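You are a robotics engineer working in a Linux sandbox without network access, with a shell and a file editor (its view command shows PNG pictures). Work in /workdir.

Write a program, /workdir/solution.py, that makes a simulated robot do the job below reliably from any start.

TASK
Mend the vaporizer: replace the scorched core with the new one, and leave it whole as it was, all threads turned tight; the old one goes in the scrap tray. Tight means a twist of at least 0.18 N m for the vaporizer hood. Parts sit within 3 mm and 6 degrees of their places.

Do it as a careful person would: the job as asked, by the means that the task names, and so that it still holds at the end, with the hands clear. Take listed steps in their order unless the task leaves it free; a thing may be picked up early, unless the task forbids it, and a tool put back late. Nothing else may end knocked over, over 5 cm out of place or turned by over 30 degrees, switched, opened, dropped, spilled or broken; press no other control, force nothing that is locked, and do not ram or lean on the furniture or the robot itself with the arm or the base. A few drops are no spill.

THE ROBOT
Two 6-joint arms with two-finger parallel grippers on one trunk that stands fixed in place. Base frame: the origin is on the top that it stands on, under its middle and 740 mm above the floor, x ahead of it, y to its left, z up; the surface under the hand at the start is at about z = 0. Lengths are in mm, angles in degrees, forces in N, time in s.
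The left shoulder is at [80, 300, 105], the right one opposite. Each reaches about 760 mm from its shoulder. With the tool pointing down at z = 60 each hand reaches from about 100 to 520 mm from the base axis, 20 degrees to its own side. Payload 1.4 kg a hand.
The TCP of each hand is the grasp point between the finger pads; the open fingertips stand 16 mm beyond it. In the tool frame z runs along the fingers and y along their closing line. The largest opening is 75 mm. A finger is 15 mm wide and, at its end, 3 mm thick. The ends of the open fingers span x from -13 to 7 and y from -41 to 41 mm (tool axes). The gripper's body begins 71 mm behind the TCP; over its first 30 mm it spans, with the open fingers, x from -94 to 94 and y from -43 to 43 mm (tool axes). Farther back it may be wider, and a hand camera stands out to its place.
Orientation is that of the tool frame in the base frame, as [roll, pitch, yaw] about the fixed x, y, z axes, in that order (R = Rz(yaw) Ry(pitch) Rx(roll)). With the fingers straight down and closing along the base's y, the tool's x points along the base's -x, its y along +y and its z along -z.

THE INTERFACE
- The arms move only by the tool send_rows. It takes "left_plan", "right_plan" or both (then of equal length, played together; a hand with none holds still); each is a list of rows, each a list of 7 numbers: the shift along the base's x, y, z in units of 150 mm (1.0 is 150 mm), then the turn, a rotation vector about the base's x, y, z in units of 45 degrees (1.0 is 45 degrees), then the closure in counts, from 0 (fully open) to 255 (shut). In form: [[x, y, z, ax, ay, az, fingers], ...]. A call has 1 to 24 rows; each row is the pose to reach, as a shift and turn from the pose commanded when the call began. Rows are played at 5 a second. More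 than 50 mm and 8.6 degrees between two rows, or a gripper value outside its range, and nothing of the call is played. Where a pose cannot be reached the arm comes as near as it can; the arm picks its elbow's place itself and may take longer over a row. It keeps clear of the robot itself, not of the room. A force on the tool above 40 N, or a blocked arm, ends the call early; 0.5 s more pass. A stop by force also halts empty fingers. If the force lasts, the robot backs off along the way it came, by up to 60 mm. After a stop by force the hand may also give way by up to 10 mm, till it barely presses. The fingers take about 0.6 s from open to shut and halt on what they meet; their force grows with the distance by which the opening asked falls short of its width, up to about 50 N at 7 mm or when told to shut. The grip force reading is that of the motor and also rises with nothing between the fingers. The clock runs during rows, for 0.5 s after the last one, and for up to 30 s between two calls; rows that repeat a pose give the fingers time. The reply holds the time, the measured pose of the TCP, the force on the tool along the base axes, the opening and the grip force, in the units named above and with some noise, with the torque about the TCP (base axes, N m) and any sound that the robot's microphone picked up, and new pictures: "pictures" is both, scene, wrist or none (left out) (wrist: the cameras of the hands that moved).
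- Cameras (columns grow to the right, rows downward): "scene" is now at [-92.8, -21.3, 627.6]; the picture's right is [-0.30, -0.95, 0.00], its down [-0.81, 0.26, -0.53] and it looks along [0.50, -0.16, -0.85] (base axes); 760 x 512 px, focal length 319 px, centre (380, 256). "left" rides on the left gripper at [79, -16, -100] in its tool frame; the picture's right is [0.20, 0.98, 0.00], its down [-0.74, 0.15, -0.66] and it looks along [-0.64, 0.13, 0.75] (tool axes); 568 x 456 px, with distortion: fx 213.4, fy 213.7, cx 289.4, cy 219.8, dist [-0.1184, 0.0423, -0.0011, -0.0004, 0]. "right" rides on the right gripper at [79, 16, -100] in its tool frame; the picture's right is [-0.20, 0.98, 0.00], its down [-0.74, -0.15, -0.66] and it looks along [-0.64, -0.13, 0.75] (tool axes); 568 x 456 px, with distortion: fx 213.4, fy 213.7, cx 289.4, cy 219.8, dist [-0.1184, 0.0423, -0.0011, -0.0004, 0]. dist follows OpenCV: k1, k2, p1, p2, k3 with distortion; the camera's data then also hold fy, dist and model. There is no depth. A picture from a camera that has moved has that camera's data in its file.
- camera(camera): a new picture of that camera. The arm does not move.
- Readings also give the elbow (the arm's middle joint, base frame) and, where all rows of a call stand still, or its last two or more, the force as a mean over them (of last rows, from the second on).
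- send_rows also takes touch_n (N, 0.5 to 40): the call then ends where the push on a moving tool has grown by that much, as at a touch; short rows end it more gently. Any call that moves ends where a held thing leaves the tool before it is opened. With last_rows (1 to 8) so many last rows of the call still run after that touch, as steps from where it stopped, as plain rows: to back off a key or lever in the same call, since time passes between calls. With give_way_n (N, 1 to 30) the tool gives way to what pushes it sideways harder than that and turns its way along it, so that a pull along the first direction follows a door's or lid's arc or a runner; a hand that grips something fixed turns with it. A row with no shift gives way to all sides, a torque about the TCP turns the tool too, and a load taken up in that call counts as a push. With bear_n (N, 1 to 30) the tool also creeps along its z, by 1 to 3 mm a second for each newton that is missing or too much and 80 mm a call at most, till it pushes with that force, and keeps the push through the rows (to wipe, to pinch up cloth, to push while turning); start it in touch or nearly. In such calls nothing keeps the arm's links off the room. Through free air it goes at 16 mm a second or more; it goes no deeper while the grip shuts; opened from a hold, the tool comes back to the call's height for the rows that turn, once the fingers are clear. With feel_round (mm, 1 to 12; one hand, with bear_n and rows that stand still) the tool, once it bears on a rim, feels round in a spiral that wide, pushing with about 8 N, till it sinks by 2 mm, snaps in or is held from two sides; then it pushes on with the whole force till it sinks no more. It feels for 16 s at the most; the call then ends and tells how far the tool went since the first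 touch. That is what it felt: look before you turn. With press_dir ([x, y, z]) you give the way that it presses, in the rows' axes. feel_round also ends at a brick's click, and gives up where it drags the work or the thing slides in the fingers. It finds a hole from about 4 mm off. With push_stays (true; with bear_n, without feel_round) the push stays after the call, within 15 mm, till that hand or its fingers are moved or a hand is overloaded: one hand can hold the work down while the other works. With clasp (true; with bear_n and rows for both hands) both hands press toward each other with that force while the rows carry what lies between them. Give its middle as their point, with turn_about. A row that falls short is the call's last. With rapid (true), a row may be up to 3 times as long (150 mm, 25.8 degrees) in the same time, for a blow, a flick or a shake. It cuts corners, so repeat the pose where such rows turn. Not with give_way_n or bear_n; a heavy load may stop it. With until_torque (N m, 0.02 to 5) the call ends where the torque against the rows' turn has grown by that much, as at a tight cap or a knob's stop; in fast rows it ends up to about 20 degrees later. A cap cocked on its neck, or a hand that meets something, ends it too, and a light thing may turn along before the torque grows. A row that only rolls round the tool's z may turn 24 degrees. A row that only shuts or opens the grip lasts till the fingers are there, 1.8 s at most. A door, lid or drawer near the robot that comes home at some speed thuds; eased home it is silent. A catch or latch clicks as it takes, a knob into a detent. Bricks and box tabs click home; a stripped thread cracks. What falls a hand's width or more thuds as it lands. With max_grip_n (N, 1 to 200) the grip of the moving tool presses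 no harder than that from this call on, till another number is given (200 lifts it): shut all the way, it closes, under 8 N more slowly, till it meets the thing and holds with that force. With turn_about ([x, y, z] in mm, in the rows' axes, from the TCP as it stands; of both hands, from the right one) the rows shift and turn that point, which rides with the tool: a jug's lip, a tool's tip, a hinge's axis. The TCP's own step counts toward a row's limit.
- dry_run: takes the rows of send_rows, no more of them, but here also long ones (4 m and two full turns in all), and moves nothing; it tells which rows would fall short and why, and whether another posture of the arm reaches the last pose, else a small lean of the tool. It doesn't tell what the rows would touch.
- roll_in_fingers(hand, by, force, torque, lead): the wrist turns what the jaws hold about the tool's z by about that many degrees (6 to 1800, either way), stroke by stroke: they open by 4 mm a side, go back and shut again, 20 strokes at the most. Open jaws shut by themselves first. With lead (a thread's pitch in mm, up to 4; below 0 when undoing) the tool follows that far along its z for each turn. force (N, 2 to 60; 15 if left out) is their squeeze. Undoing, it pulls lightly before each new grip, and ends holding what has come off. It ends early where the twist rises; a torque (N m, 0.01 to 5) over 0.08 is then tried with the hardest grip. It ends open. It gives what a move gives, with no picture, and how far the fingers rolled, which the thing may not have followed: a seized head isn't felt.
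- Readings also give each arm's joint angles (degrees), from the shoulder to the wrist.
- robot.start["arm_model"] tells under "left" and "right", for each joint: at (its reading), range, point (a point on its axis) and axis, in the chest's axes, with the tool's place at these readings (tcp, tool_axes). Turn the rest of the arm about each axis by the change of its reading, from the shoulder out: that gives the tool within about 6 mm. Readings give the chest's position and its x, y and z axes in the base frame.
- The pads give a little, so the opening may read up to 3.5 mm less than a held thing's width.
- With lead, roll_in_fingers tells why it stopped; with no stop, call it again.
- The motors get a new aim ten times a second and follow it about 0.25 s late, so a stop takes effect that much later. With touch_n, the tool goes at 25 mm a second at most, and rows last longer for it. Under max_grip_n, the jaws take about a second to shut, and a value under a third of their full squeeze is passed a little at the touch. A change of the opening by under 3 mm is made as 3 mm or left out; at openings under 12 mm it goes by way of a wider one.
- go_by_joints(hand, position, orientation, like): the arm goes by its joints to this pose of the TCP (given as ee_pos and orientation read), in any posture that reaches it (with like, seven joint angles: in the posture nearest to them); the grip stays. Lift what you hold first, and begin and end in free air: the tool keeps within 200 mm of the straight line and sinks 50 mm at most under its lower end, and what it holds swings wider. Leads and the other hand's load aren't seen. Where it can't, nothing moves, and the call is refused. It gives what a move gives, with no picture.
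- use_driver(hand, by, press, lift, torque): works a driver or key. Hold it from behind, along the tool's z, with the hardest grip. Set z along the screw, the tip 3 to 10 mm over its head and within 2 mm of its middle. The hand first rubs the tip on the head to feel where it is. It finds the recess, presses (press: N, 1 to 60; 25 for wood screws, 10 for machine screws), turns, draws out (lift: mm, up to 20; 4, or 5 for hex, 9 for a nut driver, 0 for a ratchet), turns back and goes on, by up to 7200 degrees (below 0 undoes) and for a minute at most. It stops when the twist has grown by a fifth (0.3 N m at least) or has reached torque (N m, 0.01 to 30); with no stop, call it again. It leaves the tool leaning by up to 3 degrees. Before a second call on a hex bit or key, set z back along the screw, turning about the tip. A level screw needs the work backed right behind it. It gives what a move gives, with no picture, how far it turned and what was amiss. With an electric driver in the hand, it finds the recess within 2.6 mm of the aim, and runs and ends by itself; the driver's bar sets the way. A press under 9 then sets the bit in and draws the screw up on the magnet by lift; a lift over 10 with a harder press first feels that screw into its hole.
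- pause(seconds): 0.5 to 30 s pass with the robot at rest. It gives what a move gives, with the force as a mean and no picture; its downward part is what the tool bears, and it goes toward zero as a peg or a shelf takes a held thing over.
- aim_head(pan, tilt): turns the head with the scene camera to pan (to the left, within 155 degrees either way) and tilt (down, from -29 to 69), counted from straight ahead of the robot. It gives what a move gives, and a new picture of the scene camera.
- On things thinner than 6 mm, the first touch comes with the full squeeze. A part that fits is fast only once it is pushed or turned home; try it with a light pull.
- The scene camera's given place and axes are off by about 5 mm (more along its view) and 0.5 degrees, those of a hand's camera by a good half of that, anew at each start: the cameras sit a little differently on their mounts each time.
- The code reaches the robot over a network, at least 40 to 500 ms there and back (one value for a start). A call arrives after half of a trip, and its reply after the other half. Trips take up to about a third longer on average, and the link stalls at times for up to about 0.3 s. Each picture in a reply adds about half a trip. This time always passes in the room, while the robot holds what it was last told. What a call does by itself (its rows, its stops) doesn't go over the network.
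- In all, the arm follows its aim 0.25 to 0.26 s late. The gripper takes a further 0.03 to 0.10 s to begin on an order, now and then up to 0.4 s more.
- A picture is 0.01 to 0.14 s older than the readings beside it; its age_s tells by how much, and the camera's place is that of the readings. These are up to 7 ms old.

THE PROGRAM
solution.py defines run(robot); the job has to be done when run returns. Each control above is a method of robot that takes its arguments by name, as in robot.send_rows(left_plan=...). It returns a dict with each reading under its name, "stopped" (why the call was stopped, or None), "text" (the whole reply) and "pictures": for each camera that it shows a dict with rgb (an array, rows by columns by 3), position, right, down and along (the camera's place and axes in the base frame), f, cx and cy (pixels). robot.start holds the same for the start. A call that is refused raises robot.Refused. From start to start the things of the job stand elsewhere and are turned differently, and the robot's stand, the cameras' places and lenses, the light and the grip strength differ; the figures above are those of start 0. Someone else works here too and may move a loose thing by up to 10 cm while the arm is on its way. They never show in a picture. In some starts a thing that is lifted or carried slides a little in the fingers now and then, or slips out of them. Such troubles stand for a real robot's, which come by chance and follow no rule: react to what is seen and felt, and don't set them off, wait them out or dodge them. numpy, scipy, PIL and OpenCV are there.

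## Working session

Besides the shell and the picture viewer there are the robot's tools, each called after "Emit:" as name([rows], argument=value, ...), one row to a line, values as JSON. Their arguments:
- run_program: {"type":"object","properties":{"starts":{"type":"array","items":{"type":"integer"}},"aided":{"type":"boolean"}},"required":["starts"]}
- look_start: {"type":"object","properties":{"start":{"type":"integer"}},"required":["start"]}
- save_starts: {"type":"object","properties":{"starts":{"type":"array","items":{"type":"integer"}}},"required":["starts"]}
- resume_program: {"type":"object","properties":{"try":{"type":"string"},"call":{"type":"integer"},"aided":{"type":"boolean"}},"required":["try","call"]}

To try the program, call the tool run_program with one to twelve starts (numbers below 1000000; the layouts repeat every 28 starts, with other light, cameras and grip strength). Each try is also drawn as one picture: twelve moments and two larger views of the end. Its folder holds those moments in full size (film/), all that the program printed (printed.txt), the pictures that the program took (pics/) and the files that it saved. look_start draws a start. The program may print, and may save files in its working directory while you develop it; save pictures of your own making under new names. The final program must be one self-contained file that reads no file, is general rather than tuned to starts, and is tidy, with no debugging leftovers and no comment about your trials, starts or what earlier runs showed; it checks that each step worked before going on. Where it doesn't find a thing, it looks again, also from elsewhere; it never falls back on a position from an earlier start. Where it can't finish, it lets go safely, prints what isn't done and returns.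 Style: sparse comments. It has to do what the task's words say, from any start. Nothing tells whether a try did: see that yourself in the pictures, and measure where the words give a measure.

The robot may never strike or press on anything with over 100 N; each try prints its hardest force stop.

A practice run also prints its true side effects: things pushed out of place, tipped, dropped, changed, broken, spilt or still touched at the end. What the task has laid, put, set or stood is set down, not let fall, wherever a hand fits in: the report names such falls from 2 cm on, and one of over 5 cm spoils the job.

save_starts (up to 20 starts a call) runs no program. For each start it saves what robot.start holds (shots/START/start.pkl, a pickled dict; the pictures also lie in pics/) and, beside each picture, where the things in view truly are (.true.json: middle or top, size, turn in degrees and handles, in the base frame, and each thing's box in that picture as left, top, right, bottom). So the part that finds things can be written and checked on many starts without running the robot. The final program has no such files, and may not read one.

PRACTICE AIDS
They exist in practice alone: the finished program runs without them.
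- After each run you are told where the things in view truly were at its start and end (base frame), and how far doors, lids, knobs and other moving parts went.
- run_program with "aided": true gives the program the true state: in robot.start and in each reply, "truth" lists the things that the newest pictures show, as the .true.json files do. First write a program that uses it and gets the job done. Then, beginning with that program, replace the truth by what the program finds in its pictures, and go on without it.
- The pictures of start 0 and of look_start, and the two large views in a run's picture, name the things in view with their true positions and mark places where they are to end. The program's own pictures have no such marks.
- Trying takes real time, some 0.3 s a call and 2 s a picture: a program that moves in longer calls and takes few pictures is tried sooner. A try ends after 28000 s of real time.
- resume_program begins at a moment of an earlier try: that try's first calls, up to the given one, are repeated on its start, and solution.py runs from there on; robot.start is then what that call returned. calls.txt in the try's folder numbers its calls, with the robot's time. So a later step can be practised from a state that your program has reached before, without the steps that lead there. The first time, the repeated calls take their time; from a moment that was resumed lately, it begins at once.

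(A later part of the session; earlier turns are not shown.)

```bash
cd /workdir/dev; cat kin.py vis.py shapes.py
```

```text
import numpy as np
from numpy.linalg import inv, norm
from scipy.spatial.transform import Rotation as Rot

Q_REF = np.array([0., 0, 90, 90, 90, 0])
Q_LO = np.array([-148., -88, 2, -88, 2, -118])
Q_HI = np.array([173., 118, 175, 88, 178, 118])
UP = np.array([0., 0, 1])


def rot(v):
    """Matrix of a rotation vector in degrees."""
    v = np.radians(np.asarray(v, float))
    a = np.sqrt(v @ v)
    if a < 1e-12:
        return np.eye(3)
    x, y, z = v / a
    k = np.array([[0, -z, y], [z, 0, -x], [-y, x, 0]])
    return np.eye(3) + np.sin(a) * k + (1 - np.cos(a)) * k @ k


def rotvec(m):
    return Rot.from_matrix(m[:3, :3]).as_rotvec(degrees=True)


def pose(p=(0, 0, 0), r=None):
    t = np.eye(4)
    t[:3, 3] = p
    if r is not None:
        t[:3, :3] = r
    return t


def apply(t, pts):
    return np.asarray(pts, float) @ t[:3, :3].T + t[:3, 3]


def gap(a, b):
    """Shift and turn that lead from pose a to pose b."""
    return np.r_[b[:3, 3] - a[:3, 3], rotvec(b[:3, :3] @ a[:3, :3].T)]


def moved(t, d):
    d = np.r_[d, np.zeros(6 - len(d))]
    return pose(t[:3, 3] + d[:3], rot(d[3:]) @ t[:3, :3])


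def between(a, b, step, turn):
    d = gap(a, b)
    n = int(max(norm(d[:3]) / step, norm(d[3:]) / turn)) + 1
    return [moved(a, d * i / n) for i in range(1, n + 1)]


def raised(t, by):
    return moved(t, by * UP)


def azimuth(v):
    return np.degrees(np.arctan2(v[1], v[0]))


def wrap(angle):
    return (angle + 180) % 360 - 180


def tilt_of(t):
    return np.degrees(np.arccos(np.clip(t[2, 2], -1, 1)))


def heading_of(t):
    return wrap(azimuth(t[:3, 1]) - 90)


def turned(heading, tilt=0):
    return rot([0, 0, heading]) @ rot([0, tilt, 0])


def hand_pose(p, heading, lean):
    """The tool with its fingertips round p, leaning from straight down toward the heading."""
    return pose(p, turned(heading, 180 - lean)) @ pose([1, 0, -9])


class Chain:
    def __init__(self, side):
        s = 1 if side == 'left' else -1
        y = 300. * s
        self.points = np.array([[60, y, 64.1], [80, y, 105], [80, y, 369], [325, y, 429], [364.5, y, 355], [325, y, 319.7]])
        self.axes = np.array([[0, 0, -s], [0, 1, 0], [0, 1, 0], [0, 1, 0], [s, 0, 0], [0, 0, s]], float)
        self.tool = pose([281, y, 188.74], np.diag([-1., 1, -1]))
        self.foot = self.points[0, :2]

    def frames(self, q):
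        t, out = np.eye(4), []
        for p, a, d in zip(self.points, self.axes, q - Q_REF):
            r = rot(a * d)
            t = t @ pose(p - r @ p, r)
            out.append(t)
        return out

    def fk(self, q):
        return self.frames(q)[-1] @ self.tool

    def jacobian(self, q):
        fr = self.frames(q)
        t = fr[-1] @ self.tool
        a = np.array([f[:3, :3] @ x for f, x in zip(fr, self.axes)])
        p = np.array([apply(f, x) for f, x in zip(fr, self.points)])
        return t, np.vstack([np.radians(np.cross(a, t[:3, 3] - p)).T, a.T])

    def bearing(self, p):
        return azimuth(p[:2] - self.foot)

    def ik(self, t, q=None):
        if q is None:
            q = np.array([self.bearing(t[:3, 3]) * self.axes[0, 2], 15, 90, 55, 90, 0.])
        for _ in range(40):
            now, j = self.jacobian(q)
            e = gap(now, t)
            if np.abs(e).max() < 0.005:
                return q
            d = np.linalg.solve(j.T @ j + 1e-4 * np.eye(6), j.T @ e)
            q = q + d * min(1, 20 / np.abs(d).max())
        return None
from functools import cached_property

import cv2
from scipy import ndimage
from scipy.spatial import ConvexHull
from kin import *  #DEV

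# The usual tone of each surface, and how much it varies.
COLOURS = {
    'table': ((5., -.15, -.13), (.35, .09, .09)), 'wood': ((4.3, .35, -.45), (.5, .1, .18)),
    'plate': ((5., .01, -.07), (.6, .09, .09)), 'teal': ((4.15, -1.35, -.08), (.6, .25, .09)),
    'black': ((3.9, -.06, -.04), (.5, .1, .1)), 'ceramic': ((5.33, -.01, -.06), (.35, .09, .09)),
    'steel': ((4.75, -.03, -.07), (.7, .1, .09)), 'red': ((4.54, .73, -.92), (.4, .09, .2)),
    'gold': ((4.47, .19, -1.1), (.6, .09, .3)), 'scorch': ((4.16, .33, -.55), (.6, .09, .16)),
    'tray': ((4.4, 1.05, -.22), (.4, .2, .12)), 'hand': ((4.2, -.05, -.03), (.4, .09, .09)),
    'blind': ((4.2, -.05, -.03), (.6, .09, .09)), 'room': ((5.1, -.06, -.06), (.3, .3, .3)),
}
STUFF = {name: i for i, name in enumerate(COLOURS)}
BOUNDS = np.array([(.9, .1, .09), (1, .22, .45), (.9, .09, .1), (1.3, .75, .25), (.8, .3, .3), (.7, .08, .1), (1.1, .2, .15), (1, .17, .6),
                   (1, .17, .75), (1.1, .16, .35), (1, .45, .35), (1, .25, .3), (9, 9, 9), (9, 9, 9)])
TONES, VARIES = np.array(list(COLOURS.values())).transpose(1, 0, 2)


def tone(rgb):
    """Log brightness and two log colour ratios."""
    x = np.log(np.asarray(rgb, np.float32) + 20)
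    return np.stack([x.mean(-1), x[..., 0] - x[..., 1], x[..., 2] - x[..., 1]], -1)


def likeness(tones, stuff):
    """From 1 to 0, how well tones suit a surface."""
    return 1 / (1 + ((((tones - TONES[stuff]) / BOUNDS[stuff]) ** 2).sum(-1)) ** 3)


def unit(v):
    return v / (norm(v, axis=-1, keepdims=True) + 1e-12)


def box_distance(beyond):
    return norm(beyond.clip(0), axis=1) + beyond.max(1).clip(None, 0)


class Lathe:
    """A solid of revolution: (radius, height, surface up to the next point) round its section."""

    def __init__(self, *profile):
        self.rz = np.array([p[:2] for p in profile], float)
        self.stuff = np.array([STUFF[p[2]] for p in profile[:-1]])
        self.radius, self.height = self.rz.max(0)

    def distance(self, p):
        return box_distance(np.c_[norm(p[:, :2], axis=1) - self.radius, np.maximum(-p[:, 2], p[:, 2] - self.height)])

    def hit(self, o, d):
        (r0, z0), (r1, z1) = self.rz[:-1].T[:, :, None], self.rz[1:].T[:, :, None]
        dd, od, oo = (d[:, :2] ** 2).sum(1), d[:, :2] @ o[:2], o[:2] @ o[:2]
        with np.errstate(all='ignore'):
            t = (z0 - o[2]) / d[:, 2]
            r = np.sqrt(oo + 2 * od * t + dd * t * t)
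            best = np.where((z0 == z1) & ((r - r0) * (r - r1) <= 0) & (t > 0), t, np.inf)
            k = (r1 - r0) / (z1 - z0)
            u, v = r0 + k * (o[2] - z0), k * d[:, 2]
            a, b = dd - v * v, od - u * v
            root = np.sqrt(b * b - a * (oo - u * u))
            for t in ((-b - root) / a, (-b + root) / a):
                z = o[2] + t * d[:, 2]
                best = np.where(((z - z0) * (z - z1) < 0) & (t > 0) & (t < best), t, best)
        face = best.argmin(0)
        return best.min(0), face, self.stuff[face]

    def outline(self, eye, step):
        pts, tans = [], []
        for r, z in np.unique(self.rz[self.rz[:, 0] > 1], axis=0):
            a = np.linspace(0, 2 * np.pi, max(8, int(2 * np.pi * r / step)), endpoint=False)
            pts.append(np.c_[r * np.cos(a), r * np.sin(a), z + 0 * a])
            tans.append(np.c_[-np.sin(a), np.cos(a), 0 * a])
        far, toward = np.hypot(*eye[:2]) + 1e-6, np.arctan2(eye[1], eye[0])
        for (r0, z0), (r1, z1) in zip(self.rz, self.rz[1:]):
            c = 2 if z0 == z1 else (r0 + (r1 - r0) / (z1 - z0) * (eye[2] - z0)) / far
            if abs(c) < 1:
                n = int(np.hypot(r1 - r0, z1 - z0) / step) + 1
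                for a in toward + np.arccos(c) * np.array([1, -1]):
                    p, q = (np.array([r * np.cos(a), r * np.sin(a), z]) for r, z in ((r0, z0), (r1, z1)))
                    pts.append(p + np.outer((np.arange(n) + .5) / n, q - p))
                    tans.append(np.tile(unit(q - p), (n, 1)))
        return np.vstack(pts), np.vstack(tans)


class Convex:
    def __init__(self, corners, stuff):
        self.hull, self.stuff = ConvexHull(corners), STUFF[stuff]
        self.planes = self.hull.equations

    def hit(self, o, d):
        slope = self.planes[:, :3] @ d.T
        with np.errstate(all='ignore'):
            t = -(self.planes[:, :3] @ o + self.planes[:, 3])[:, None] / slope
        enter, leave = np.where(slope < 0, t, -np.inf).max(0), np.where(slope >= 0, t, np.inf).min(0)
        return np.where((enter < leave) & (enter > 0), enter, np.inf), np.zeros(len(d), int), np.full(len(d), self.stuff)

    def edges(self, eye):
        front = self.planes[:, :3] @ eye + self.planes[:, 3] > 0
        return [self.hull.points[np.delete(self.hull.simplices[i], k)]
                for i, k in zip(*np.nonzero(front[:, None] & ~front[self.hull.neighbors]))]

    def outline(self, eye, step):
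        pts, tans = [np.zeros((0, 3))], [np.zeros((0, 3))]
        for p, q in self.edges(eye):
            n = int(norm(q - p) / step / 1.5) + 1
            pts.append(p + np.outer((np.arange(n) + .5) / n, q - p))
            tans.append(np.tile(unit(q - p), (n, 1)))
        return np.vstack(pts), np.vstack(tans)


class Slab(Convex):
    """A box about the z axis whose edges are rounded."""

    def __init__(self, half_x, half_y, low, high, bevel, stuff):
        self.middle, self.bevel, self.stuff = np.array([0, 0, (low + high) / 2]), bevel, STUFF[stuff]
        self.half = np.array([half_x, half_y, (high - low) / 2]) - bevel
        n = np.mgrid[-2:3, -2:3, -2:3].reshape(3, -1).T
        n = unit(n[(np.abs(n).max(1) == 2) & (np.abs(n).min(1) != 1)].astype(float))
        self.planes = np.c_[n, -(np.abs(n) @ self.half + bevel + n @ self.middle)]

    def distance(self, p):
        return box_distance(np.abs(p - self.middle) - self.half) - self.bevel

    def edges(self, eye):
        out = []
        for k in range(3):
            across = [i for i in range(3) if i != k]
            for sign in np.array([[1, 1], [1, -1], [-1, 1], [-1, -1]]):
                corner = self.middle[across] + sign * self.half[across]
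                v = eye[across] - corner
                for way in (1, -1):
                    a = np.arctan2(v[1], v[0]) + way * np.arccos(min(1, self.bevel / np.hypot(*v)))
                    n = np.array([np.cos(a), np.sin(a)])
                    if (n * sign >= 0).all():
                        ends = np.zeros((2, 3))
                        ends[:, across] = corner + self.bevel * n
                        ends[:, k] = self.middle[k] + self.half[k] * np.array([-1, 1])
                        out.append(ends)
        return out


class Balls:
    """Spheres (x, y, z, radius) that hide what lies behind them."""

    def __init__(self, balls):
        self.balls = balls

    def hit(self, o, d):
        centres = self.balls[:, :3] - o
        along = centres @ d.T
        struck = (along > 0) & ((centres ** 2).sum(1)[:, None] - along ** 2 < self.balls[:, 3:] ** 2)
        return np.where(struck, along, np.inf).min(0), np.zeros(len(d), int), np.full(len(d), STUFF['blind'])


class Picture:
    def __init__(self, data):
        self.rgb = np.asarray(data['rgb'], np.float32)
        self.f = np.array([data['f'], data.get('fy', data['f'])])
        self.c = np.array([data['cx'], data['cy']]) - .5
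        self.dist = np.asarray(data.get('dist', np.zeros(5)), float)
        axes = Rot.from_matrix(np.c_[data['right'], data['down'], data['along']]).as_matrix()
        self.pose = pose(data['position'], axes)
        self.size = np.array(self.rgb.shape[1::-1])
        self.ground, self.hand = 'table', []

    @cached_property
    def tones(self):
        """The tone of each pixel, balanced on the green of the table."""
        t = tone(cv2.GaussianBlur(self.rgb, (0, 0), .8))
        green, warm = -(t[..., 1] + t[..., 2]) / 2, (t[..., 1] - t[..., 2]) / 2
        table = t[(t[..., 0] > 4.1) & (green > .08) & (green < .22) & (np.abs(warm) < .2)]
        return t + np.float32(TONES[STUFF['table']] - np.median(table, 0)) if len(table) > 500 else t

    def shows(self, stuff):
        return np.float32(likeness(self.tones, STUFF[stuff]))

    def bend(self, xy):
        k1, k2, p1, p2, k3 = self.dist
        x, y = xy[..., 0], xy[..., 1]
        r = x * x + y * y
        skew = np.stack([2 * p1 * x * y + p2 * (r + 2 * x * x), p1 * (r + 2 * y * y) + 2 * p2 * x * y], -1)
        return (1 + r * (k1 + r * (k2 + r * k3)))[..., None], skew

    def project(self, pts):
        p = apply(inv(self.pose), pts)
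        xy = np.clip(p[..., :2] / np.maximum(p[..., 2:], 1e-3), -20, 20)
        gain, skew = self.bend(xy)
        return (xy * gain + skew) * self.f + self.c

    def rays(self, uv):
        xy = seen = (np.asarray(uv, float) - self.c) / self.f
        for _ in range(10):
            gain, skew = self.bend(xy)
            xy = (seen - skew) / gain
        return unit(np.concatenate([xy, np.ones_like(xy[..., :1])], -1)) @ self.pose[:3, :3].T

    def on_level(self, uv, z):
        d, eye = self.rays(uv), self.pose[:3, 3]
        return eye + d * (z - eye[2]) / np.minimum(d[..., 2:], -1e-3)

    def inside(self, uv, margin=3):
        return ((uv > margin) & (uv < self.size - 1 - margin)).all(-1)

    def sample(self, uv, image=None):
        uv = np.asarray(uv, np.float32)
        return cv2.remap(self.rgb if image is None else image, uv[..., 0], uv[..., 1], cv2.INTER_CUBIC,
                         borderMode=cv2.BORDER_REPLICATE)

    def cast(self, uv, bodies):
        """Distance, body, face and surface that each pixel should show."""
        d, eye = self.rays(uv), self.pose[:3, 3]
        depth, which = np.full(len(d), 1e5), np.full(len(d), -1)
        face, stuff = np.zeros(len(d), int), np.full(len(d), STUFF[self.ground])
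        for i, (shape, t) in enumerate(bodies):
            far, f, s = shape.hit(apply(inv(t), eye), d @ inv(t)[:3, :3].T)
            near = far < depth
            depth[near], which[near], face[near], stuff[near] = far[near], i, f[near], s[near]
        return depth, which, face, stuff

    def contour(self, bodies, others, spacing=2.5):
        """Visible edge points of the bodies: place, pixel, normal and the surfaces on both sides."""
        eye, pts, tans = self.pose[:3, 3], [], []
        for shape, t in bodies:
            p, d = shape.outline(apply(inv(t), eye), spacing * norm(t[:3, 3] - eye) / self.f[0])
            pts.append(apply(t, p))
            tans.append(d @ t[:3, :3].T)
        pts, tans = np.vstack(pts), np.vstack(tans)
        uv = self.project(pts)
        keep = self.inside(uv)
        pts, tans, uv = pts[keep], tans[keep], uv[keep]
        normal = unit(self.project(pts + .05 * tans) - uv)[:, ::-1] * [1, -1]
        depth, which, face, stuff = (x.reshape(2, -1) for x in
                                     self.cast(np.vstack([uv - 1.2 * normal, uv + 1.2 * normal]), bodies + others))
        keep = (which[0] != which[1]) | (face[0] != face[1])
        keep &= (stuff != STUFF['blind']).all(0) & ((which < len(bodies)) | (stuff != STUFF['hand'])).all(0)
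        keep &= (stuff != STUFF['hand']).any(0)
        keep[keep] = self.cast(uv[keep], bodies + others)[0] > norm(pts[keep] - eye, axis=1) - 2.5
        return pts[keep], uv[keep], normal[keep], stuff.T[keep]

    def agreement(self, bodies, others):
        """How far the bodies' pixels have their colours, how far those round them
        have the colours of what lies behind, and how much of the bodies is in view."""
        eye = self.pose[:3, 3]
        corners = np.vstack([self.project(apply(t, s.outline(apply(inv(t), eye), 10)[0])) for s, t in bodies])
        low, high = corners.min(0).clip(-self.size), np.minimum(corners.max(0), 2 * self.size)
        margin = 3 + (high - low) / 8
        uv = np.dstack(np.meshgrid(*np.linspace(low - margin, high + margin, 40).T))
        tones, uv = self.sample(uv, self.tones).reshape(-1, 3), uv.reshape(-1, 2)
        whole, (_, which, _, stuff) = self.cast(uv, bodies)[1] >= 0, self.cast(uv, bodies + others)
        in_view = self.inside(uv) & (stuff < STUFF['hand'])
        own = in_view & whole & (which < len(bodies))
        rim = ndimage.binary_dilation(whole.reshape(40, 40), iterations=5).ravel() & ~whole
        if not own.any() or not rim.any():
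            return 0., 0., 0.
        suits = np.where(in_view, likeness(tones, stuff), .5)
        unlike = 1 - np.max([likeness(tones, s) for s in np.unique(stuff[own])], 0)
        return suits[own].mean(), np.maximum(suits, .6 * unlike)[rim].mean(), own.sum() / whole.sum()

    def edge_profiles(self, uv, normal, stuff, reach):
        """Along each normal, in half pixels: edge strength, and how well the colours beside it suit."""
        s = np.arange(-2 * reach - 4, 2 * reach + 5) / 2
        line = uv[:, None] + s[:, None] * normal[:, None]
        side = (normal[:, ::-1] * [1, -1])[:, None]
        rgb = (self.sample(line - side) + self.sample(line) + self.sample(line + side)).clip(0, 765) / 3
        step = norm(rgb[:, 6:-2] + rgb[:, 5:-3] - rgb[:, 3:-5] - rgb[:, 2:-6], axis=2) / 3
        t = tone(rgb)
        seen = t[:, 8:] - t[:, :-8]
        want = (TONES[stuff[:, 1]] - TONES[stuff[:, 0]])[:, None]
        scale = np.hypot(VARIES[stuff[:, 0]], VARIES[stuff[:, 1]])[:, None]
        seen, want = seen / scale, want / scale
        power = (want ** 2).sum(2)
        share = ((seen * want).sum(2) / (power + 1e-6)).clip(.6, 1.5)
        miss = ((seen - share[..., None] * want) ** 2).sum(2) / (1 + .03 * power)
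        return step, np.exp(-miss / 2), 3 + .03 * rgb[:, 4:-4].mean(2)

    def fit(self, bodies, others, pivot, spread, search=True):
        """Moves the bodies as one until their edges lie on those of the picture.

        spread: how far they may be off, as shifts and turns about the pivot (six numbers, or a 6 x k matrix).
        Gives the motion, the share of the edges that were found and the information about the six numbers.
        """
        basis = np.asarray(spread, float)
        basis = np.diag(basis)[:, basis > 0] if basis.ndim == 1 else basis
        x, rng = np.zeros(basis.shape[1]), np.random.default_rng(0)
        motion, found, info = np.eye(4), 0., np.zeros((6, 6))
        for wide in ((1., .25, 0, 0) if search else (0, 0)):
            pts, uv, normal, stuff = self.contour([(s, motion @ t) for s, t in bodies], others, 3.5 if wide else 2.5)
            if len(pts) < 12:
                return motion, 0., np.zeros((6, 6))
            shift = np.stack([((self.project(pts + .01 * e) - uv) * normal).sum(1) / .01 for e in np.eye(3)], 1)
            full = np.c_[shift, np.radians(np.cross(pts - apply(motion, pivot), shift))]
            jac = full @ basis
            reach = int(min(60, 4 + 3 * wide * norm(jac, axis=1).max()))
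            step, suits, floor = self.edge_profiles(uv, normal, stuff, reach)
            peak = np.zeros_like(step, bool)
            peak[:, 1:-1] = (step[:, 1:-1] >= step[:, :-2]) & (step[:, 1:-1] > step[:, 2:])
            merit = peak * suits * step ** 2 / (step ** 2 + floor ** 2)
            merit *= np.sqrt(step / (cv2.dilate(step, np.ones((1, 13))) + 1e-6))
            dx = best_shift(merit, jac, x, wide, rng) if wide else np.zeros_like(x)
            row, col = np.nonzero(merit > .03)
            a, b, c = step[row, col - 1], step[row, col], step[row, col + 1]
            at, worth = (col + .5 * (a - c) / (a - 2 * b + c)) / 2 - reach, merit[row, col]
            for width in (1.3, 1., .8, .7, .6, .6):
                off = at - jac[row] @ dx
                w = worth * np.exp(-.5 * (off / width) ** 2)
                total = np.bincount(row, w, len(pts))
                w = w / (total[row] + .15) * EDGE_WEIGHT
                h = (jac[row].T * w) @ jac[row]
                dx = dx + np.linalg.solve(h + np.eye(len(x)), jac[row].T @ (w * off) - x - dx)
            x = x + dx
            motion = moved(pose(pivot), basis @ x) @ pose(-np.asarray(pivot))
            plain = np.where(stuff[:, 0] != stuff[:, 1], 1, .2)
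            found, info = (total > .2) @ plain / plain.sum(), (full[row].T * w) @ full[row]
        self.last = pts[row], normal[row], uv[row] + normal[row] * at[:, None], w, stuff[row]  #DEV
        return motion, found, info


EDGE_WEIGHT = .5


def best_shift(merit, jac, x, wide, rng):
    """Random search, from coarse to fine, for the motion that puts most edge points on an edge."""
    rows, middle = np.arange(len(jac))[:, None], merit.shape[1] // 2
    pixels = np.sqrt((jac ** 2).sum(1).mean())
    seeds, radius = np.zeros((1, len(x))), 1.3 * wide
    while True:
        width = max(.8, .22 * radius * pixels)
        half = int(4 * width) + 1
        padded = np.pad(merit, ((0, 0), (half, half)))
        soft = np.max([padded[:, i:i + merit.shape[1]] * np.exp(-.5 * ((i - half) / 2 / width) ** 2)
                       for i in range(2 * half + 1)], 0)
        soft[:, [0, -1]] = 0
        tries = np.vstack([seeds, seeds[rng.integers(len(seeds), size=250 * len(x))]
                           + radius * rng.standard_normal((250 * len(x), len(x)))])
        cols = np.rint(2 * jac @ tries.T + middle).astype(int).clip(0, merit.shape[1] - 1)
        score = soft[rows, cols].mean(0) - .004 * ((x + tries) ** 2).sum(1)
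        seeds = tries[np.argsort(-score)[:20]]
        if radius * pixels < 1.2:
            return seeds[0]
        radius *= .55
from vis import *  #DEV


def box(xs, ys, zs, stuff):
    return Convex([[x, y, z] for x in xs for y in ys for z in zs], stuff)


class HandShape:
    """The gripper as its own camera sees it, in the tool frame."""

    def __init__(self, side):
        self.near = near = 1 if side == 'right' else -1
        blade = np.array([[6.3, 0, 14.3], [6.3, 2.7, 14.3], [-7, 0, 13.4], [-7, 2, 13.4], [-71.4, 3.4, -60],
                          [7, 0, -60], [7, 16.7, -60], [-50, 6, -60]])
        self.parts = [(Lathe((28.5, -200, 'hand'), (28.5, -85)), -44, 0),
                      (box((-85, -20), (-70, 70), (-55, -90), 'blind'), 0, 0),
                      (box((-30, 7), (-25 * near, 38 * near), (-62, -85), 'blind'), 0, -near),
                      (box((-60, 7), (0, 30 * near), (-67, -75), 'blind'), 0, near)]
        for s, y, z in ((near, 25.3, -55.1), (-near, 23.1, -49.4)):
            back = np.array([[6.3, 1, 3.9], [-8, 1, 3.9], [6.4, y, z], [6.4, y, -65.8], [6.4, 3, -65.8],
                             [-45, y, -68], [-45, 3, -68]])
            self.parts += [(Convex(v * [1, s, 1], 'hand'), 0, s) for v in (blade, back)]

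    def bodies(self, tool, width):
        return [(shape, tool @ pose([x, s * width / 2, 0])) for shape, x, s in self.parts]

    def balls(self, width):
        """Spheres (x, y, z, radius) that roughly fill the hand."""
        finger = np.array([[3, 1.5, 12, 4], [-5, 1.5, 12, 4], [2, 3, 0, 5], [-14, 2, 0, 5], [0, 5, -15, 7], [-26, 3, -15, 6],
                           [-3, 9, -32, 10], [-38, 4, -32, 8], [-6, 12, -54, 14], [-32, 8, -54, 14], [-60, 4, -54, 9],
                           [-20, 10, -75, 16], [-55, 8, -75, 15]], float)
        finger[:, 1] += width / 2
        body = [[x, y, -80, 20] for x in (-14, -44, -72) for y in (-25, 0, 25)]
        body += [[-44, 0, -115, 32], [-44, 0, -160, 40], [10, 5 * self.near, -125, 14], [45, 10 * self.near, -120, 14],
                 [85, 17 * self.near, -107, 29]]
        return np.vstack([finger, finger * [1, -1, 1, 1], body])


def lathe(stuff, *profile):
    return Lathe(*[(*p, stuff)[:3] for p in profile])


def core(stuff):
    return lathe(stuff, (0, 0), (10.7, 0), (12, 1.8), (12, 12), (18.5, 12), (18.5, 23), (12, 23), (12, 39.2), (10.7, 41), (0, 41))


PLATE = 58.2
BASE = [Slab(70, 65, 1.8, 56.3, 9, 'wood'), Slab(62.1, 57.3, 56.3, 58.2, .2, 'plate'),
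        lathe('steel', (21.2, 58.2), (21.2, 73.4), (19.7, 76.1), (14.3, 76.1), (12.8, 74.4), (12.8, 60), (0, 60))]
TRAY = [Slab(65, 50, 0, 22, 3, 'tray')]
RING = lathe('red', (13.2, 0), (18.6, 0), (18.6, 10), (13.2, 10), (13.2, 0))
CHAMBER = lathe('steel', (0, 9), (13, 9), (13, 0), (18.6, 0), (18.6, 26.1, 'black'), (18.6, 31), (18.6, 34), (14, 34), (14, 14), (0, 14))
CAP = lathe('gold', (0, 0), (11, 0), (12.5, 2), (12.5, 6), (18.5, 6), (18.5, 14.6), (17.1, 16.1), (0, 16.1))
HOOD = lathe('teal', (0, 80), (22, 80), (22, 0), (27, 0), (27, 29.7, 'black'), (27.1, 60.9), (27, 80.4), (21.6, 89), (13, 96), (0, 96))
MOUTH = lathe('black', (0, 0), (6.7, 0), (6.7, 12, 'wood'), (13.3, 12, 'wood'), (13.3, 24.6, 'wood'), (8.1, 24.6), (6.4, 54), (0, 54))
```

```bash
cd /workdir/dev; cat arm.py bench.py
```

```text
from shapes import *  #DEV
from contextlib import suppress
from scipy.spatial.distance import cdist

ROW_UNITS = np.array([150., 150, 150, 45, 45, 45])
LINK_MASSES = [(1, 80, 240, 1.3), (2, 200, 420, 1.), (3, 350, 390, .45), (4, 335, 350, .4), (5, 320, 280, .7)]
LINK_BALLS = [(0, 60, 50, 50), *[(1, 80, z, 45) for z in (105, 170, 235, 300, 369)],
              *[(2, x, 429, 42) for x in (140, 200, 260, 325)], (3, 360, 365, 45)]
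SHOULDER_BALLS = [(0, 80, z, 46) for z in (25, 65, 103)] + [(1, 80, z, 26) for z in range(140, 370, 30)]
# How far each joint trails its command, and where it rests, in degrees.
DRAG = np.array([.2, .33, .45, .3, .27, .28])
DROOP = np.array([0, -.03, .1, .02, 0, 0])


class Trouble(Exception):
    """The job cannot go on."""


class Mishap(Trouble):
    """A step went wrong and may be tried again."""


class Slipped(Mishap):
    """The grip has gone slack."""


class Arm:
    """One arm, with a running estimate of how its true pose differs from its readings."""

    def __init__(self, robot, side):
        self.robot, self.side, self.chain, self.shape = robot, side, Chain(side), HandShape(side)
        self.q, self.play, self.closure, self.unsure, self.wary = None, 0., 0., .5, 0.
        self.state, self.cov = np.zeros(36), np.eye(36)
        self.take(robot.start)
        self.cmd = self.read.copy()
        self.mount = inv(self.read) @ Picture(robot.start['pictures'][side]).pose

    def take(self, reply):
        self.reply = reply
        get = lambda name: np.array(reply[f'{self.side}_{name}'], float)
        self.read = pose(get('ee_pos'), Rot.from_euler('xyz', get('orientation'), degrees=True).as_matrix())
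        self.width, self.force, self.twist = float(get('width')), float(get('finger_force')), get('torque')[2]
        joints = get('joint angles')[[0, 1, 3, 4, 5, 6]]
        q = self.chain.ik(self.read, joints)
        self.follow(joints if q is None else q)
        self.pose = moved(self.read, self.error(self.q))

    def follow(self, q):
        if self.q is not None:
            self.play = np.clip(self.play - (q[0] - self.q[0]) / .17, -1, 1)
            keep = np.ones(len(self.state))
            keep[3:12] = np.exp(-.03 - np.abs(q - self.q).max() / 25)
            self.state, self.cov = self.state * keep, self.cov * np.outer(keep, keep) + np.diag(1 - keep ** 2)
        self.q = q

    def error_terms(self, q):
        """The usual error of the reading, and its growth with each unknown: passing errors,
        joint zeros, sag under the arm's weight, play in the first joint and the lengths of the links."""
        frames, (t, j) = self.chain.frames(q), self.chain.jacobian(q)
        load = np.zeros(6)
        for link, x, z, mass in LINK_MASSES:
            centre = apply(frames[link], [x, self.chain.foot[1], z])
            for i, f in enumerate(frames[:link + 1]):
                lever, axis = centre - apply(f, self.chain.points[i]), f[:3, :3] @ self.chain.axes[i]
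                load[i] += .00981 * mass * (axis[1] * lever[0] - axis[0] * lever[1])
        shift = np.eye(6)[:, :3]
        terms = np.c_[0 * shift, j * .06, shift * .25, j * [.7, .7, .7, 1.5, 1.5, 1.5],
                      (j * load)[:, 1:5] * [.2, .2, .6, .6], j[:, 4] * np.tanh(load[4] / .05) * .3,
                      j[:, 0] * self.play * .06, np.kron(np.diag([.5, .3]), t[:3, :3]), shift * 1.5, shift @ frames[2][:3, :3]]
        return j @ (load * [0, .08, .08, .3, 0, 0]) + j[:, 0] * self.play * .16, terms

    def error(self, q):
        usual, terms = self.error_terms(q)
        return usual + terms @ self.state

    def joints_for(self, target, seed=None, margin=.7):
        q = self.chain.ik(target, seed)
        if q is not None:
            q = self.chain.ik(moved(target, -self.error(q)), q)
        if q is not None and min(*(q - Q_LO), *(Q_HI - q), self.shoulder_gap(q) / 3) > margin:
            return q

    def balls(self, q, width, load=(), links=LINK_BALLS):
        frames, hand = self.chain.frames(q), np.vstack([self.shape.balls(width), *load])
        links = [[*apply(frames[i], [x, self.chain.foot[1], z]), r] for i, x, z, r in links]
        return np.vstack([np.c_[apply(frames[-1] @ self.chain.tool, hand[:, :3]), hand[:, 3]], links])

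    def shoulder_gap(self, q):
        hand, own = np.split(self.balls(q, 50, links=SHOULDER_BALLS), [-len(SHOULDER_BALLS)])
        return (cdist(hand[:, :3], own[:, :3]) - hand[:, 3:] - own[:, 3]).min() - self.wary

    def send(self, commands, picture=False, **options):
        """Plays commanded poses; tells whether they ran to their end."""
        for i in range(0, len(commands), 24):
            part = commands[i:i + 24]
            rows = [[*map(float, gap(self.cmd, t) / ROW_UNITS), float(self.closure)] for t in part]
            extra = {'pictures': 'wrist'} if picture and i + 24 >= len(commands) else {}
            try:
                reply = self.robot.send_rows(**{self.side + '_plan': rows}, **extra, **options)
            except self.robot.Refused as refusal:
                raise Mishap(refusal) from refusal
            self.take(reply)
            self.cmd = part[-1]
            if reply['stopped'] or 'out of reach' in reply['text']:
                self.cmd, self.unsure = self.read.copy(), .9
            note(self)  #DEV
            if 'left the tool' in (reply['stopped'] or ''):
                raise Slipped(reply['stopped'])
            if reply['stopped'] and 'until_torque' not in options:
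                raise Mishap(reply['stopped'])
            if reply['stopped']:
                return False
            if norm(gap(self.cmd, part[-1])[:3]) > 8:
                self.wary = min(self.wary + 8, 24)
                raise Mishap(f'the {self.side} arm fell short')
        return True

    def drive(self, path, rest=1, **options):
        """Goes through joint positions, leading each joint by its friction."""
        commands, last, held = [self.cmd], self.q, self.chain.ik(self.cmd, self.q)
        lead = np.zeros(6) if held is None else (held - last + DROOP).clip(-DRAG, DRAG)
        for q in path:
            lead, last = (lead + 5 * (q - last)).clip(-DRAG, DRAG), q
            commands += between(commands[-1], self.chain.fk(q + lead - DROOP), 48, 8.4)
        return self.send(commands[1:] + commands[-1:] * rest, **options)

    def fly(self, path, **options):
        """Drives through free air. Where the arm comes to rest tells what it is commanded to, which a stop leaves open."""
        self.drive(path, **options)
        if len(path) > 2:
            print('   resid', round(self.unsure, 2), gap(self.chain.fk(path[-1]), self.read))  #DEV
            self.cmd = moved(self.cmd, self.unsure * gap(self.chain.fk(path[-1]), self.read).clip(-8, 8))
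            self.unsure = max(.15, self.unsure / (1 + self.unsure))

    def move(self, *targets, step=15., turn=7., **options):
        """Goes through true poses in straight lines."""
        path = [self.q]
        for a, b in zip((self.pose, *targets), targets):
            for t in between(a, b, step, turn):
                path.append(self.joints_for(t, path[-1]))
                if path[-1] is None:
                    raise Mishap(f'the {self.side} arm cannot reach {t[:3, 3].round()}')
        return self.drive(path[1:], **options)

    def settle(self, target, across, down, hover=10.):
        """Comes down to a pose. Short moves are lost in the friction, so a miss is tried again from above."""
        aim = target
        for slack in (1, 1, 1.15, 1.3, 1.5, 2):
            self.move(raised(aim, hover), raised(aim, hover), aim, step=9)
            miss = gap(self.pose, target)[:3]
            if norm(miss / [across, across, down]) < slack or abs(miss[2]) > 5:
                return
            aim = moved(target, (gap(target, aim)[:3] + .5 * miss).clip(-2, 2))

    def set_width(self, width, **options):
        self.closure = 255 * (1 - np.clip(width, 0, 75) / 75)
        with suppress(Slipped):
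            self.send([self.cmd] * 3, **options)

    def relax(self):
        self.send(between(self.cmd, self.read, 4, 3))

    def picture(self):
        if self.side not in self.reply['pictures']:
            self.send([self.cmd], picture=True)
        pic = Picture(self.reply['pictures'][self.side])
        pic.pose, pic.hand = self.pose @ self.mount, self.shape.bodies(self.pose, self.width)
        return pic

    def find_mount(self):
        """Finds where the camera sits from how it sees the fingers."""
        pic = self.picture()
        pic.pose, pic.ground = self.mount, 'room'
        motion, found, _ = pic.fit(self.shape.bodies(pose(), self.width), [], self.mount[:3, 3], [3, 3, 3, .35, .35, .35])
        print('   mount', found, (inv(motion) @ self.mount)[:3, 3])  #DEV
        if found > .6:
            self.mount = inv(motion) @ self.mount
        return found > .6

    def sight(self, site, bodies, others, doubt):
        """Corrects the estimate of the arm from bodies that stand on the table at the site,
        which may have shifted and turned by about doubt. Gives the site's new pose."""
        pic, pivot = self.picture(), site[:3, 3] + [0, 0, 80]
        carry = np.eye(6)
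        carry[:3, 3:] = np.radians(np.cross(np.eye(3), pivot - self.pose[:3, 3]).T)
        h = -carry @ self.error_terms(self.q)[1]
        h[[0, 1, 5], [0, 1, 2]] = 1
        cov = self.cov.copy()
        cov[[0, 1, 2], [0, 1, 2]] += np.square([doubt, doubt, .7 * doubt])
        spread = h @ cov @ h.T + np.diag([.15, .15, .15, .1, .1, .1]) ** 2
        motion, found, info = pic.fit(bodies, pic.hand + others, pivot, np.linalg.cholesky(spread))
        seen = np.r_[apply(motion, pivot) - pivot, rotvec(motion)]
        print('   sight', round(found, 2), seen, 'sd', np.sqrt(np.diag(spread)))  #DEV
        if found < .5:
            return None
        gain = cov @ h.T @ inv(spread)
        self.state = self.state + gain @ seen
        self.cov = cov - gain @ (spread - inv(inv(spread) + info)) @ gain.T
        site = moved(site, [*self.state[:2], 0, 0, 0, self.state[2]])
        self.state[:3] = 0
        self.pose = moved(self.read, self.error(self.q))
        return site
from arm import *  #DEV
from typing import NamedTuple

CELL, CORNER = 8., np.array([-100., -850])
CELLS = np.dstack([*np.meshgrid(np.arange(-100, 800, CELL), np.arange(-850, 850, CELL), indexing='ij')])
HOME, PITCH, TIGHT, FIRM = 62., 3., .27, .45
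HEAD_POST = lathe('hand', (0, 0), (45, 0), (45, 400), (0, 400)), pose([25, 0, 0])


class Thing:
    def __init__(self, name, shapes, radius, height, colours, usual):
        self.name, self.shapes, self.radius, self.height, self.colours = name, shapes, radius, height, colours
        self.usual = usual
        self.pose, self.carrier, self.doubt, self.lost = pose(), None, 0., True

    def bodies(self, at=None):
        return [(shape, self.pose if at is None else at) for shape in self.shapes]

    @property
    def centre(self):
        return apply(self.pose, UP * self.height / 2)

    def stances(self, spot):
        """The ways it may stand there, each with how far it may be off."""
        return [(pose(spot, turned(heading)), [18, 18, 0, 0, 0, 14]) for heading in range(0, 180, 30)]


class Sighting(NamedTuple):
    """merit: about 1 for a usual match. members: the thing and the riders seen on it."""
    merit: float
    pose: np.ndarray
    members: list
    doubt: float


class Hold(NamedTuple):
    """Where the fingertips go on a part. They shut to the opening `stop`, with at most `squeeze` newtons."""
    height: float
    width: float
    squeeze: float
    lean: float
    side: float = 0.
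    stop: float = 0.

    @property
    def opening(self):
        return self.width + (14 if self.side or self.stop else 20)

    def tool(self, pitch):
        corner = 7 * abs(np.sin(np.radians(pitch))) * bool(self.stop)
        return hand_pose([0, self.side, self.height + corner], 0, pitch)


# Held across, the soft ring turns oval and would not go over the core.
BY_WALL = [Hold(12.5, 7.5, 15, 2, side=side) for side in (14.7, -14.7)]
DEEP = [Hold(height, 37, 200, 2, stop=34) for height in (1, 4, 7)]


class Part(Thing):
    """seat, entry: the height of its foot when in place, and when just clear of what it sits on."""

    def __init__(self, name, shape, colours, usual, seat, entry, hold):
        super().__init__(name, [shape], shape.radius, shape.height, colours, usual)
        self.seat, self.entry, self.hold = seat, entry, hold

    def span(self, at):
        """Its lowest and highest point."""
        r, z = self.shapes[0].rz.T
        along, across = at[2, 3] + z * at[2, 2], r * norm(at[:2, 2])
        return (along - across).min(), (along + across).max()

    def resting(self, spot, heading=0., tilt=0.):
        at = pose(spot, turned(heading, tilt)) @ pose(-UP * self.height / 2)
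        return raised(at, spot[2] - self.span(at)[0])

    def stances(self, spot):
        off = 5 + self.height / 10
        return ([(self.resting(spot, 0, tilt), [off, off, 2.5, 0, 0, 0]) for tilt in (0, 180)]
                + [(self.resting(spot, heading, 96), [off, off, 2.5, 6, 6, 18]) for heading in range(0, 360, 40)])

    def balls(self, at):
        ring = [[self.radius * np.cos(a), self.radius * np.sin(a), z]
                for a in np.arange(8) * np.pi / 4 for z in (0, self.height / 2, self.height)]
        return np.c_[apply(at, ring), np.zeros(len(ring))]


def box_mean(image, uv, half):
    """The mean of an image over squares round these pixels."""
    total, size = cv2.integral(np.float32(image), sdepth=cv2.CV_64F), image.shape[::-1]
    (u0, v0), (u1, v1) = (np.rint(uv + .5 + s * half[:, None]).clip(0, size).astype(int).T for s in (-1, 1))
    return (total[v1, u1] - total[v0, u1] - total[v1, u0] + total[v0, u0]) / ((u1 - u0) * (v1 - v0)).clip(1)


class Bench:
    """What is known about the table and the things on it."""

    def __init__(self):
        self.base = Thing('vaporizer', BASE, 90, 76, ['wood', 'teal'], .27)
        self.tray = Thing('scrap tray', TRAY, 78, 22, ['tray'], .35)
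        self.old = Part('scorched core', core('scorch'), ['scorch'], .45, 64, 76, Hold(34, 24, 25, 12))
        self.new = Part('new core', core('ceramic'), ['ceramic'], .65, 64, 76, Hold(34, 24, 25, 12))
        self.ring = Part('seal ring', RING, ['red'], .45, 87, 105, Hold(8.3, 37, 200, 2, stop=34.3))
        self.chamber = Part('herb chamber', CHAMBER, ['gold', 'black', 'steel'], .35, 97, 105, Hold(17, 37, 25, 15))
        self.cap = Part('screen cap', CAP, ['gold'], .45, 125, 131, Hold(17, 37, 20, 12))
        self.hood = Part('vaporizer hood', HOOD, ['teal'], .3, 71, 141, Hold(69, 54, 35, 20))
        self.mouth = Part('mouthpiece', MOUTH, ['wood', 'black'], .35, 146, 158, Hold(37, 15, 25, 20))
        self.parts = [self.old, self.new, self.ring, self.chamber, self.cap, self.hood, self.mouth]
        self.things = [self.base, self.tray, *self.parts]
        for part, carrier in ((self.old, self.base), (self.ring, self.base), (self.chamber, self.base),
                              (self.cap, self.chamber), (self.hood, self.base), (self.mouth, self.hood)):
            part.pose, part.carrier = pose(UP * (HOME if part is self.hood else part.seat)), carrier
            part.doubt, part.lost = 1.5, False
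        self.tight = True
        self.bare = np.zeros(CELLS.shape[:2], bool)
        self.room = np.zeros(self.bare.shape)

    def group(self, thing):
        """The thing and all that it carries."""
        return [thing] + [t for rider in self.parts if rider.carrier is thing for t in self.group(rider)]

    def others(self, *things):
        return [t for t in self.things if not t.lost and t not in things]

    def bodies(self, things):
        return [body for t in things for body in t.bodies()]

    def shift(self, thing, to):
        motion = to @ inv(thing.pose)
        for t in self.group(thing):
            t.pose = motion @ t.pose

    def map_table(self, pic):
        """Notes where the table is seen bare; room is the distance to what is not accounted for."""
        uv = pic.project(np.dstack([CELLS, np.zeros(self.bare.shape)]))
        self.bare |= pic.inside(uv) & (pic.sample(uv, pic.shows('table')) > .8)
        known = self.bare.copy()
        for t in self.others():
            if t.pose[2, 3] < 10:
                known |= norm(CELLS - t.centre[:2], axis=2) < t.radius + 10
        known = ndimage.median_filter(known, 3)
        self.room = CELL * (ndimage.distance_transform_edt(known) - ndimage.distance_transform_edt(~known))

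    def room_at(self, pts):
        return ndimage.map_coordinates(self.room, ((pts[:, :2] - CORNER) / CELL).T, order=1, mode='nearest')

    def distance(self, pts, skip):
        """How far points are from the things; unknown ground counts as a heap that is better avoided."""
        heap = np.maximum((pts[:, 2] + 2 * self.room_at(pts)) / 2.2, pts[:, 2] - 270)
        heap[pts[:, 0] < 130] = 200
        solid = [shape.distance(apply(inv(t), pts)) for shape, t in self.bodies(self.others(*skip)) + [HEAD_POST]]
        return np.min(solid, 0), heap

    def refine(self, thing, pic, spread, pivot=None, drops=(0,)):
        """Fits a thing to the picture near where it is thought to be, or that much lower; tells whether it is there."""
        others, fits = pic.hand + self.bodies(self.others(*self.group(thing))), []
        for drop in drops:
            lower = [(shape, raised(t, -drop)) for shape, t in self.bodies(self.group(thing))]
            motion, found, _ = pic.fit(lower, others, thing.centre if pivot is None else pivot, spread)
            own, rim, _ = pic.agreement([(shape, motion @ t) for shape, t in lower], others)
            fits.append((found * own * rim * (.9 if drop else 1), found, motion @ raised(thing.pose, -drop)))
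        _, found, at = max(fits, key=lambda fit: fit[0])
        self.fits = fits  #DEV
        seen(thing, at, found, pic)  #DEV
        if found > .45:
            self.shift(thing, at)
        return found > .45

    def spots(self, thing, pic, others):
        """Places on the table, tray or plate where the picture has an unexplained patch of the thing's colours."""
        coarse = np.dstack(np.meshgrid(*[np.arange(1.5, n, 4) for n in pic.size]))
        expected = np.uint8(pic.cast(coarse.reshape(-1, 2), others)[3]).reshape(coarse.shape[:2])
        expected = cv2.resize(expected, pic.size, interpolation=cv2.INTER_NEAREST)
        known = likeness(pic.tones, expected)
        spots = np.c_[CELLS.reshape(-1, 2), np.zeros(CELLS.size // 2)]
        for t, half, level in ((self.base, [66, 61], PLATE), (self.tray, [60, 45], 4)):
            if thing in self.parts and not t.lost:
                spots[(np.abs(apply(inv(t.pose), spots)[:, :2]) < half).all(1), 2] = level
        middles = spots + UP * min(thing.radius, thing.height / 2)
        uv, scale = pic.project(middles), pic.f[0] / apply(inv(pic.pose), middles)[:, 2].clip(30)
        wide = scale * (1.6 * max(thing.radius, thing.height / 2) + 10)
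        free = pic.inside(uv) * (3 * box_mean(known * (expected < STUFF['hand']), uv, wide) - .5).clip(0, 1)
        for colour in thing.colours:
            own = pic.shows(colour) * (1 - known)
            patch = box_mean(own, uv, .8 * thing.radius * scale) - 2 * box_mean(own, uv, wide)
            for _ in range(3):
                i = (patch * free).argmax()
                if patch[i] * free[i] > .04:
                    yield spots[i]
                    free[norm(spots - spots[i], axis=1) < thing.radius + 8] = 0

    def guesses(self, thing, pic, others):
        if thing in self.parts and pic.inside(pic.project(apply(self.base.pose, UP * thing.entry))):
            for z in np.arange(HOME if thing is self.hood else thing.seat, thing.entry + 3, 9):
                yield raised(self.base.pose, z), [3, 3, 4, 5, 5, 0]
            for heading in range(0, 360, 45) if thing is self.ring else ():
                cocked = pose(apply(self.base.pose, UP * (thing.entry - 2)), turned(heading, 30))
                yield cocked @ pose([4, 0, -3]), [3, 3, 3, 9, 9, 0]
        for spot in self.spots(thing, pic, others):
            yield from thing.stances(spot)

    def rate(self, members, at, spread, pic, others):
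        """Fits a thing and its riders from a guess, and rates how well edges and colours then suit the picture."""
        thing = members[0]
        bodies = [(shape, at @ inv(thing.pose) @ t) for shape, t in self.bodies(members)]
        motion, found, _ = pic.fit(bodies, others, apply(at, UP * thing.height / 2), spread)
        own, rim, in_view = pic.agreement([(s, motion @ t) for s, t in bodies], others) if found > .3 else (0, 0, 0)
        self.detail = found, own, rim, in_view  #DEV
        away = norm((apply(motion @ at, UP * thing.height / 2) - thing.centre)[:2])
        merit = found ** 2 * own * rim * np.sqrt(in_view) / thing.usual * (1 + .7 * np.exp(-(away / 50) ** 2))
        return Sighting(merit, motion @ at, members, max(2.5, (norm(at[:3, 3] - pic.pose[:3, 3]) - 140) / 35))

    def sight(self, thing, pic):
        """The best match for a thing in a picture."""
        group = self.group(thing)
        others = pic.hand + self.bodies(self.others(*group))
        lying = 8 < tilt_of(thing.pose) < 172
        tilt, off = 2.5 * (lying or thing.pose[2, 3] > 13), thing.doubt
        guesses = list(self.guesses(thing, pic, others))
        if not thing.lost:
            guesses.append((thing.pose, [off, off, 2, tilt, tilt, 6 * lying] if thing in self.parts else [8, 8, 0, 0, 0, 4]))
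        sets = [group] + [[thing]] * (thing in self.parts and len(group) > 1)
        best = max([self.rate(members, *guess, pic, others) for guess in guesses for members in sets],
                   key=lambda s: s.merit, default=Sighting(0, thing.pose, group, 0))
        seen(thing, best.pose, best.merit, pic, 'any', len(best.members))  #DEV
        return best

    def accept(self, thing, sighting, least=.55):
        thing.lost = sighting.merit < least
        if thing.lost:
            return False
        for t in set(self.group(thing)) - set(sighting.members):
            t.lost, t.carrier = True, None
        flipped = thing is self.ring and tilt_of(sighting.pose) > 100
        self.shift(thing, sighting.pose @ pose(UP * thing.height, turned(0, 180)) if flipped else sighting.pose)
        on_base = thing in self.parts and thing.span(thing.pose)[0] > PLATE - 8
        thing.doubt, thing.carrier = sighting.doubt, self.base if on_base else None
        return True

    def find(self, thing, pic):
        return self.accept(thing, self.sight(thing, pic))

    def place_of(self, part):
        low, at = part.span(part.pose)[0], inv(self.base.pose) @ part.pose
        off, proud = norm(at[:2, 3]), at[2, 3] - part.seat
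        if part is self.hood and off < 8 and tilt_of(at) < 8 and proud < 5:
            return 'seat' if self.tight else 'thread'
        if off < 4 and tilt_of(at) < 5 and -6 < proud < 3:
            return 'seat'
        if part is self.old and (np.abs(apply(inv(self.tray.pose), part.centre)) < [60, 45, 34]).all():
            return 'tray'
        stands = tilt_of(at) < 8 and (low < 13 or part is self.ring and abs(low - PLATE) < 3)
        return 'aside' if stands else 'astray'
```

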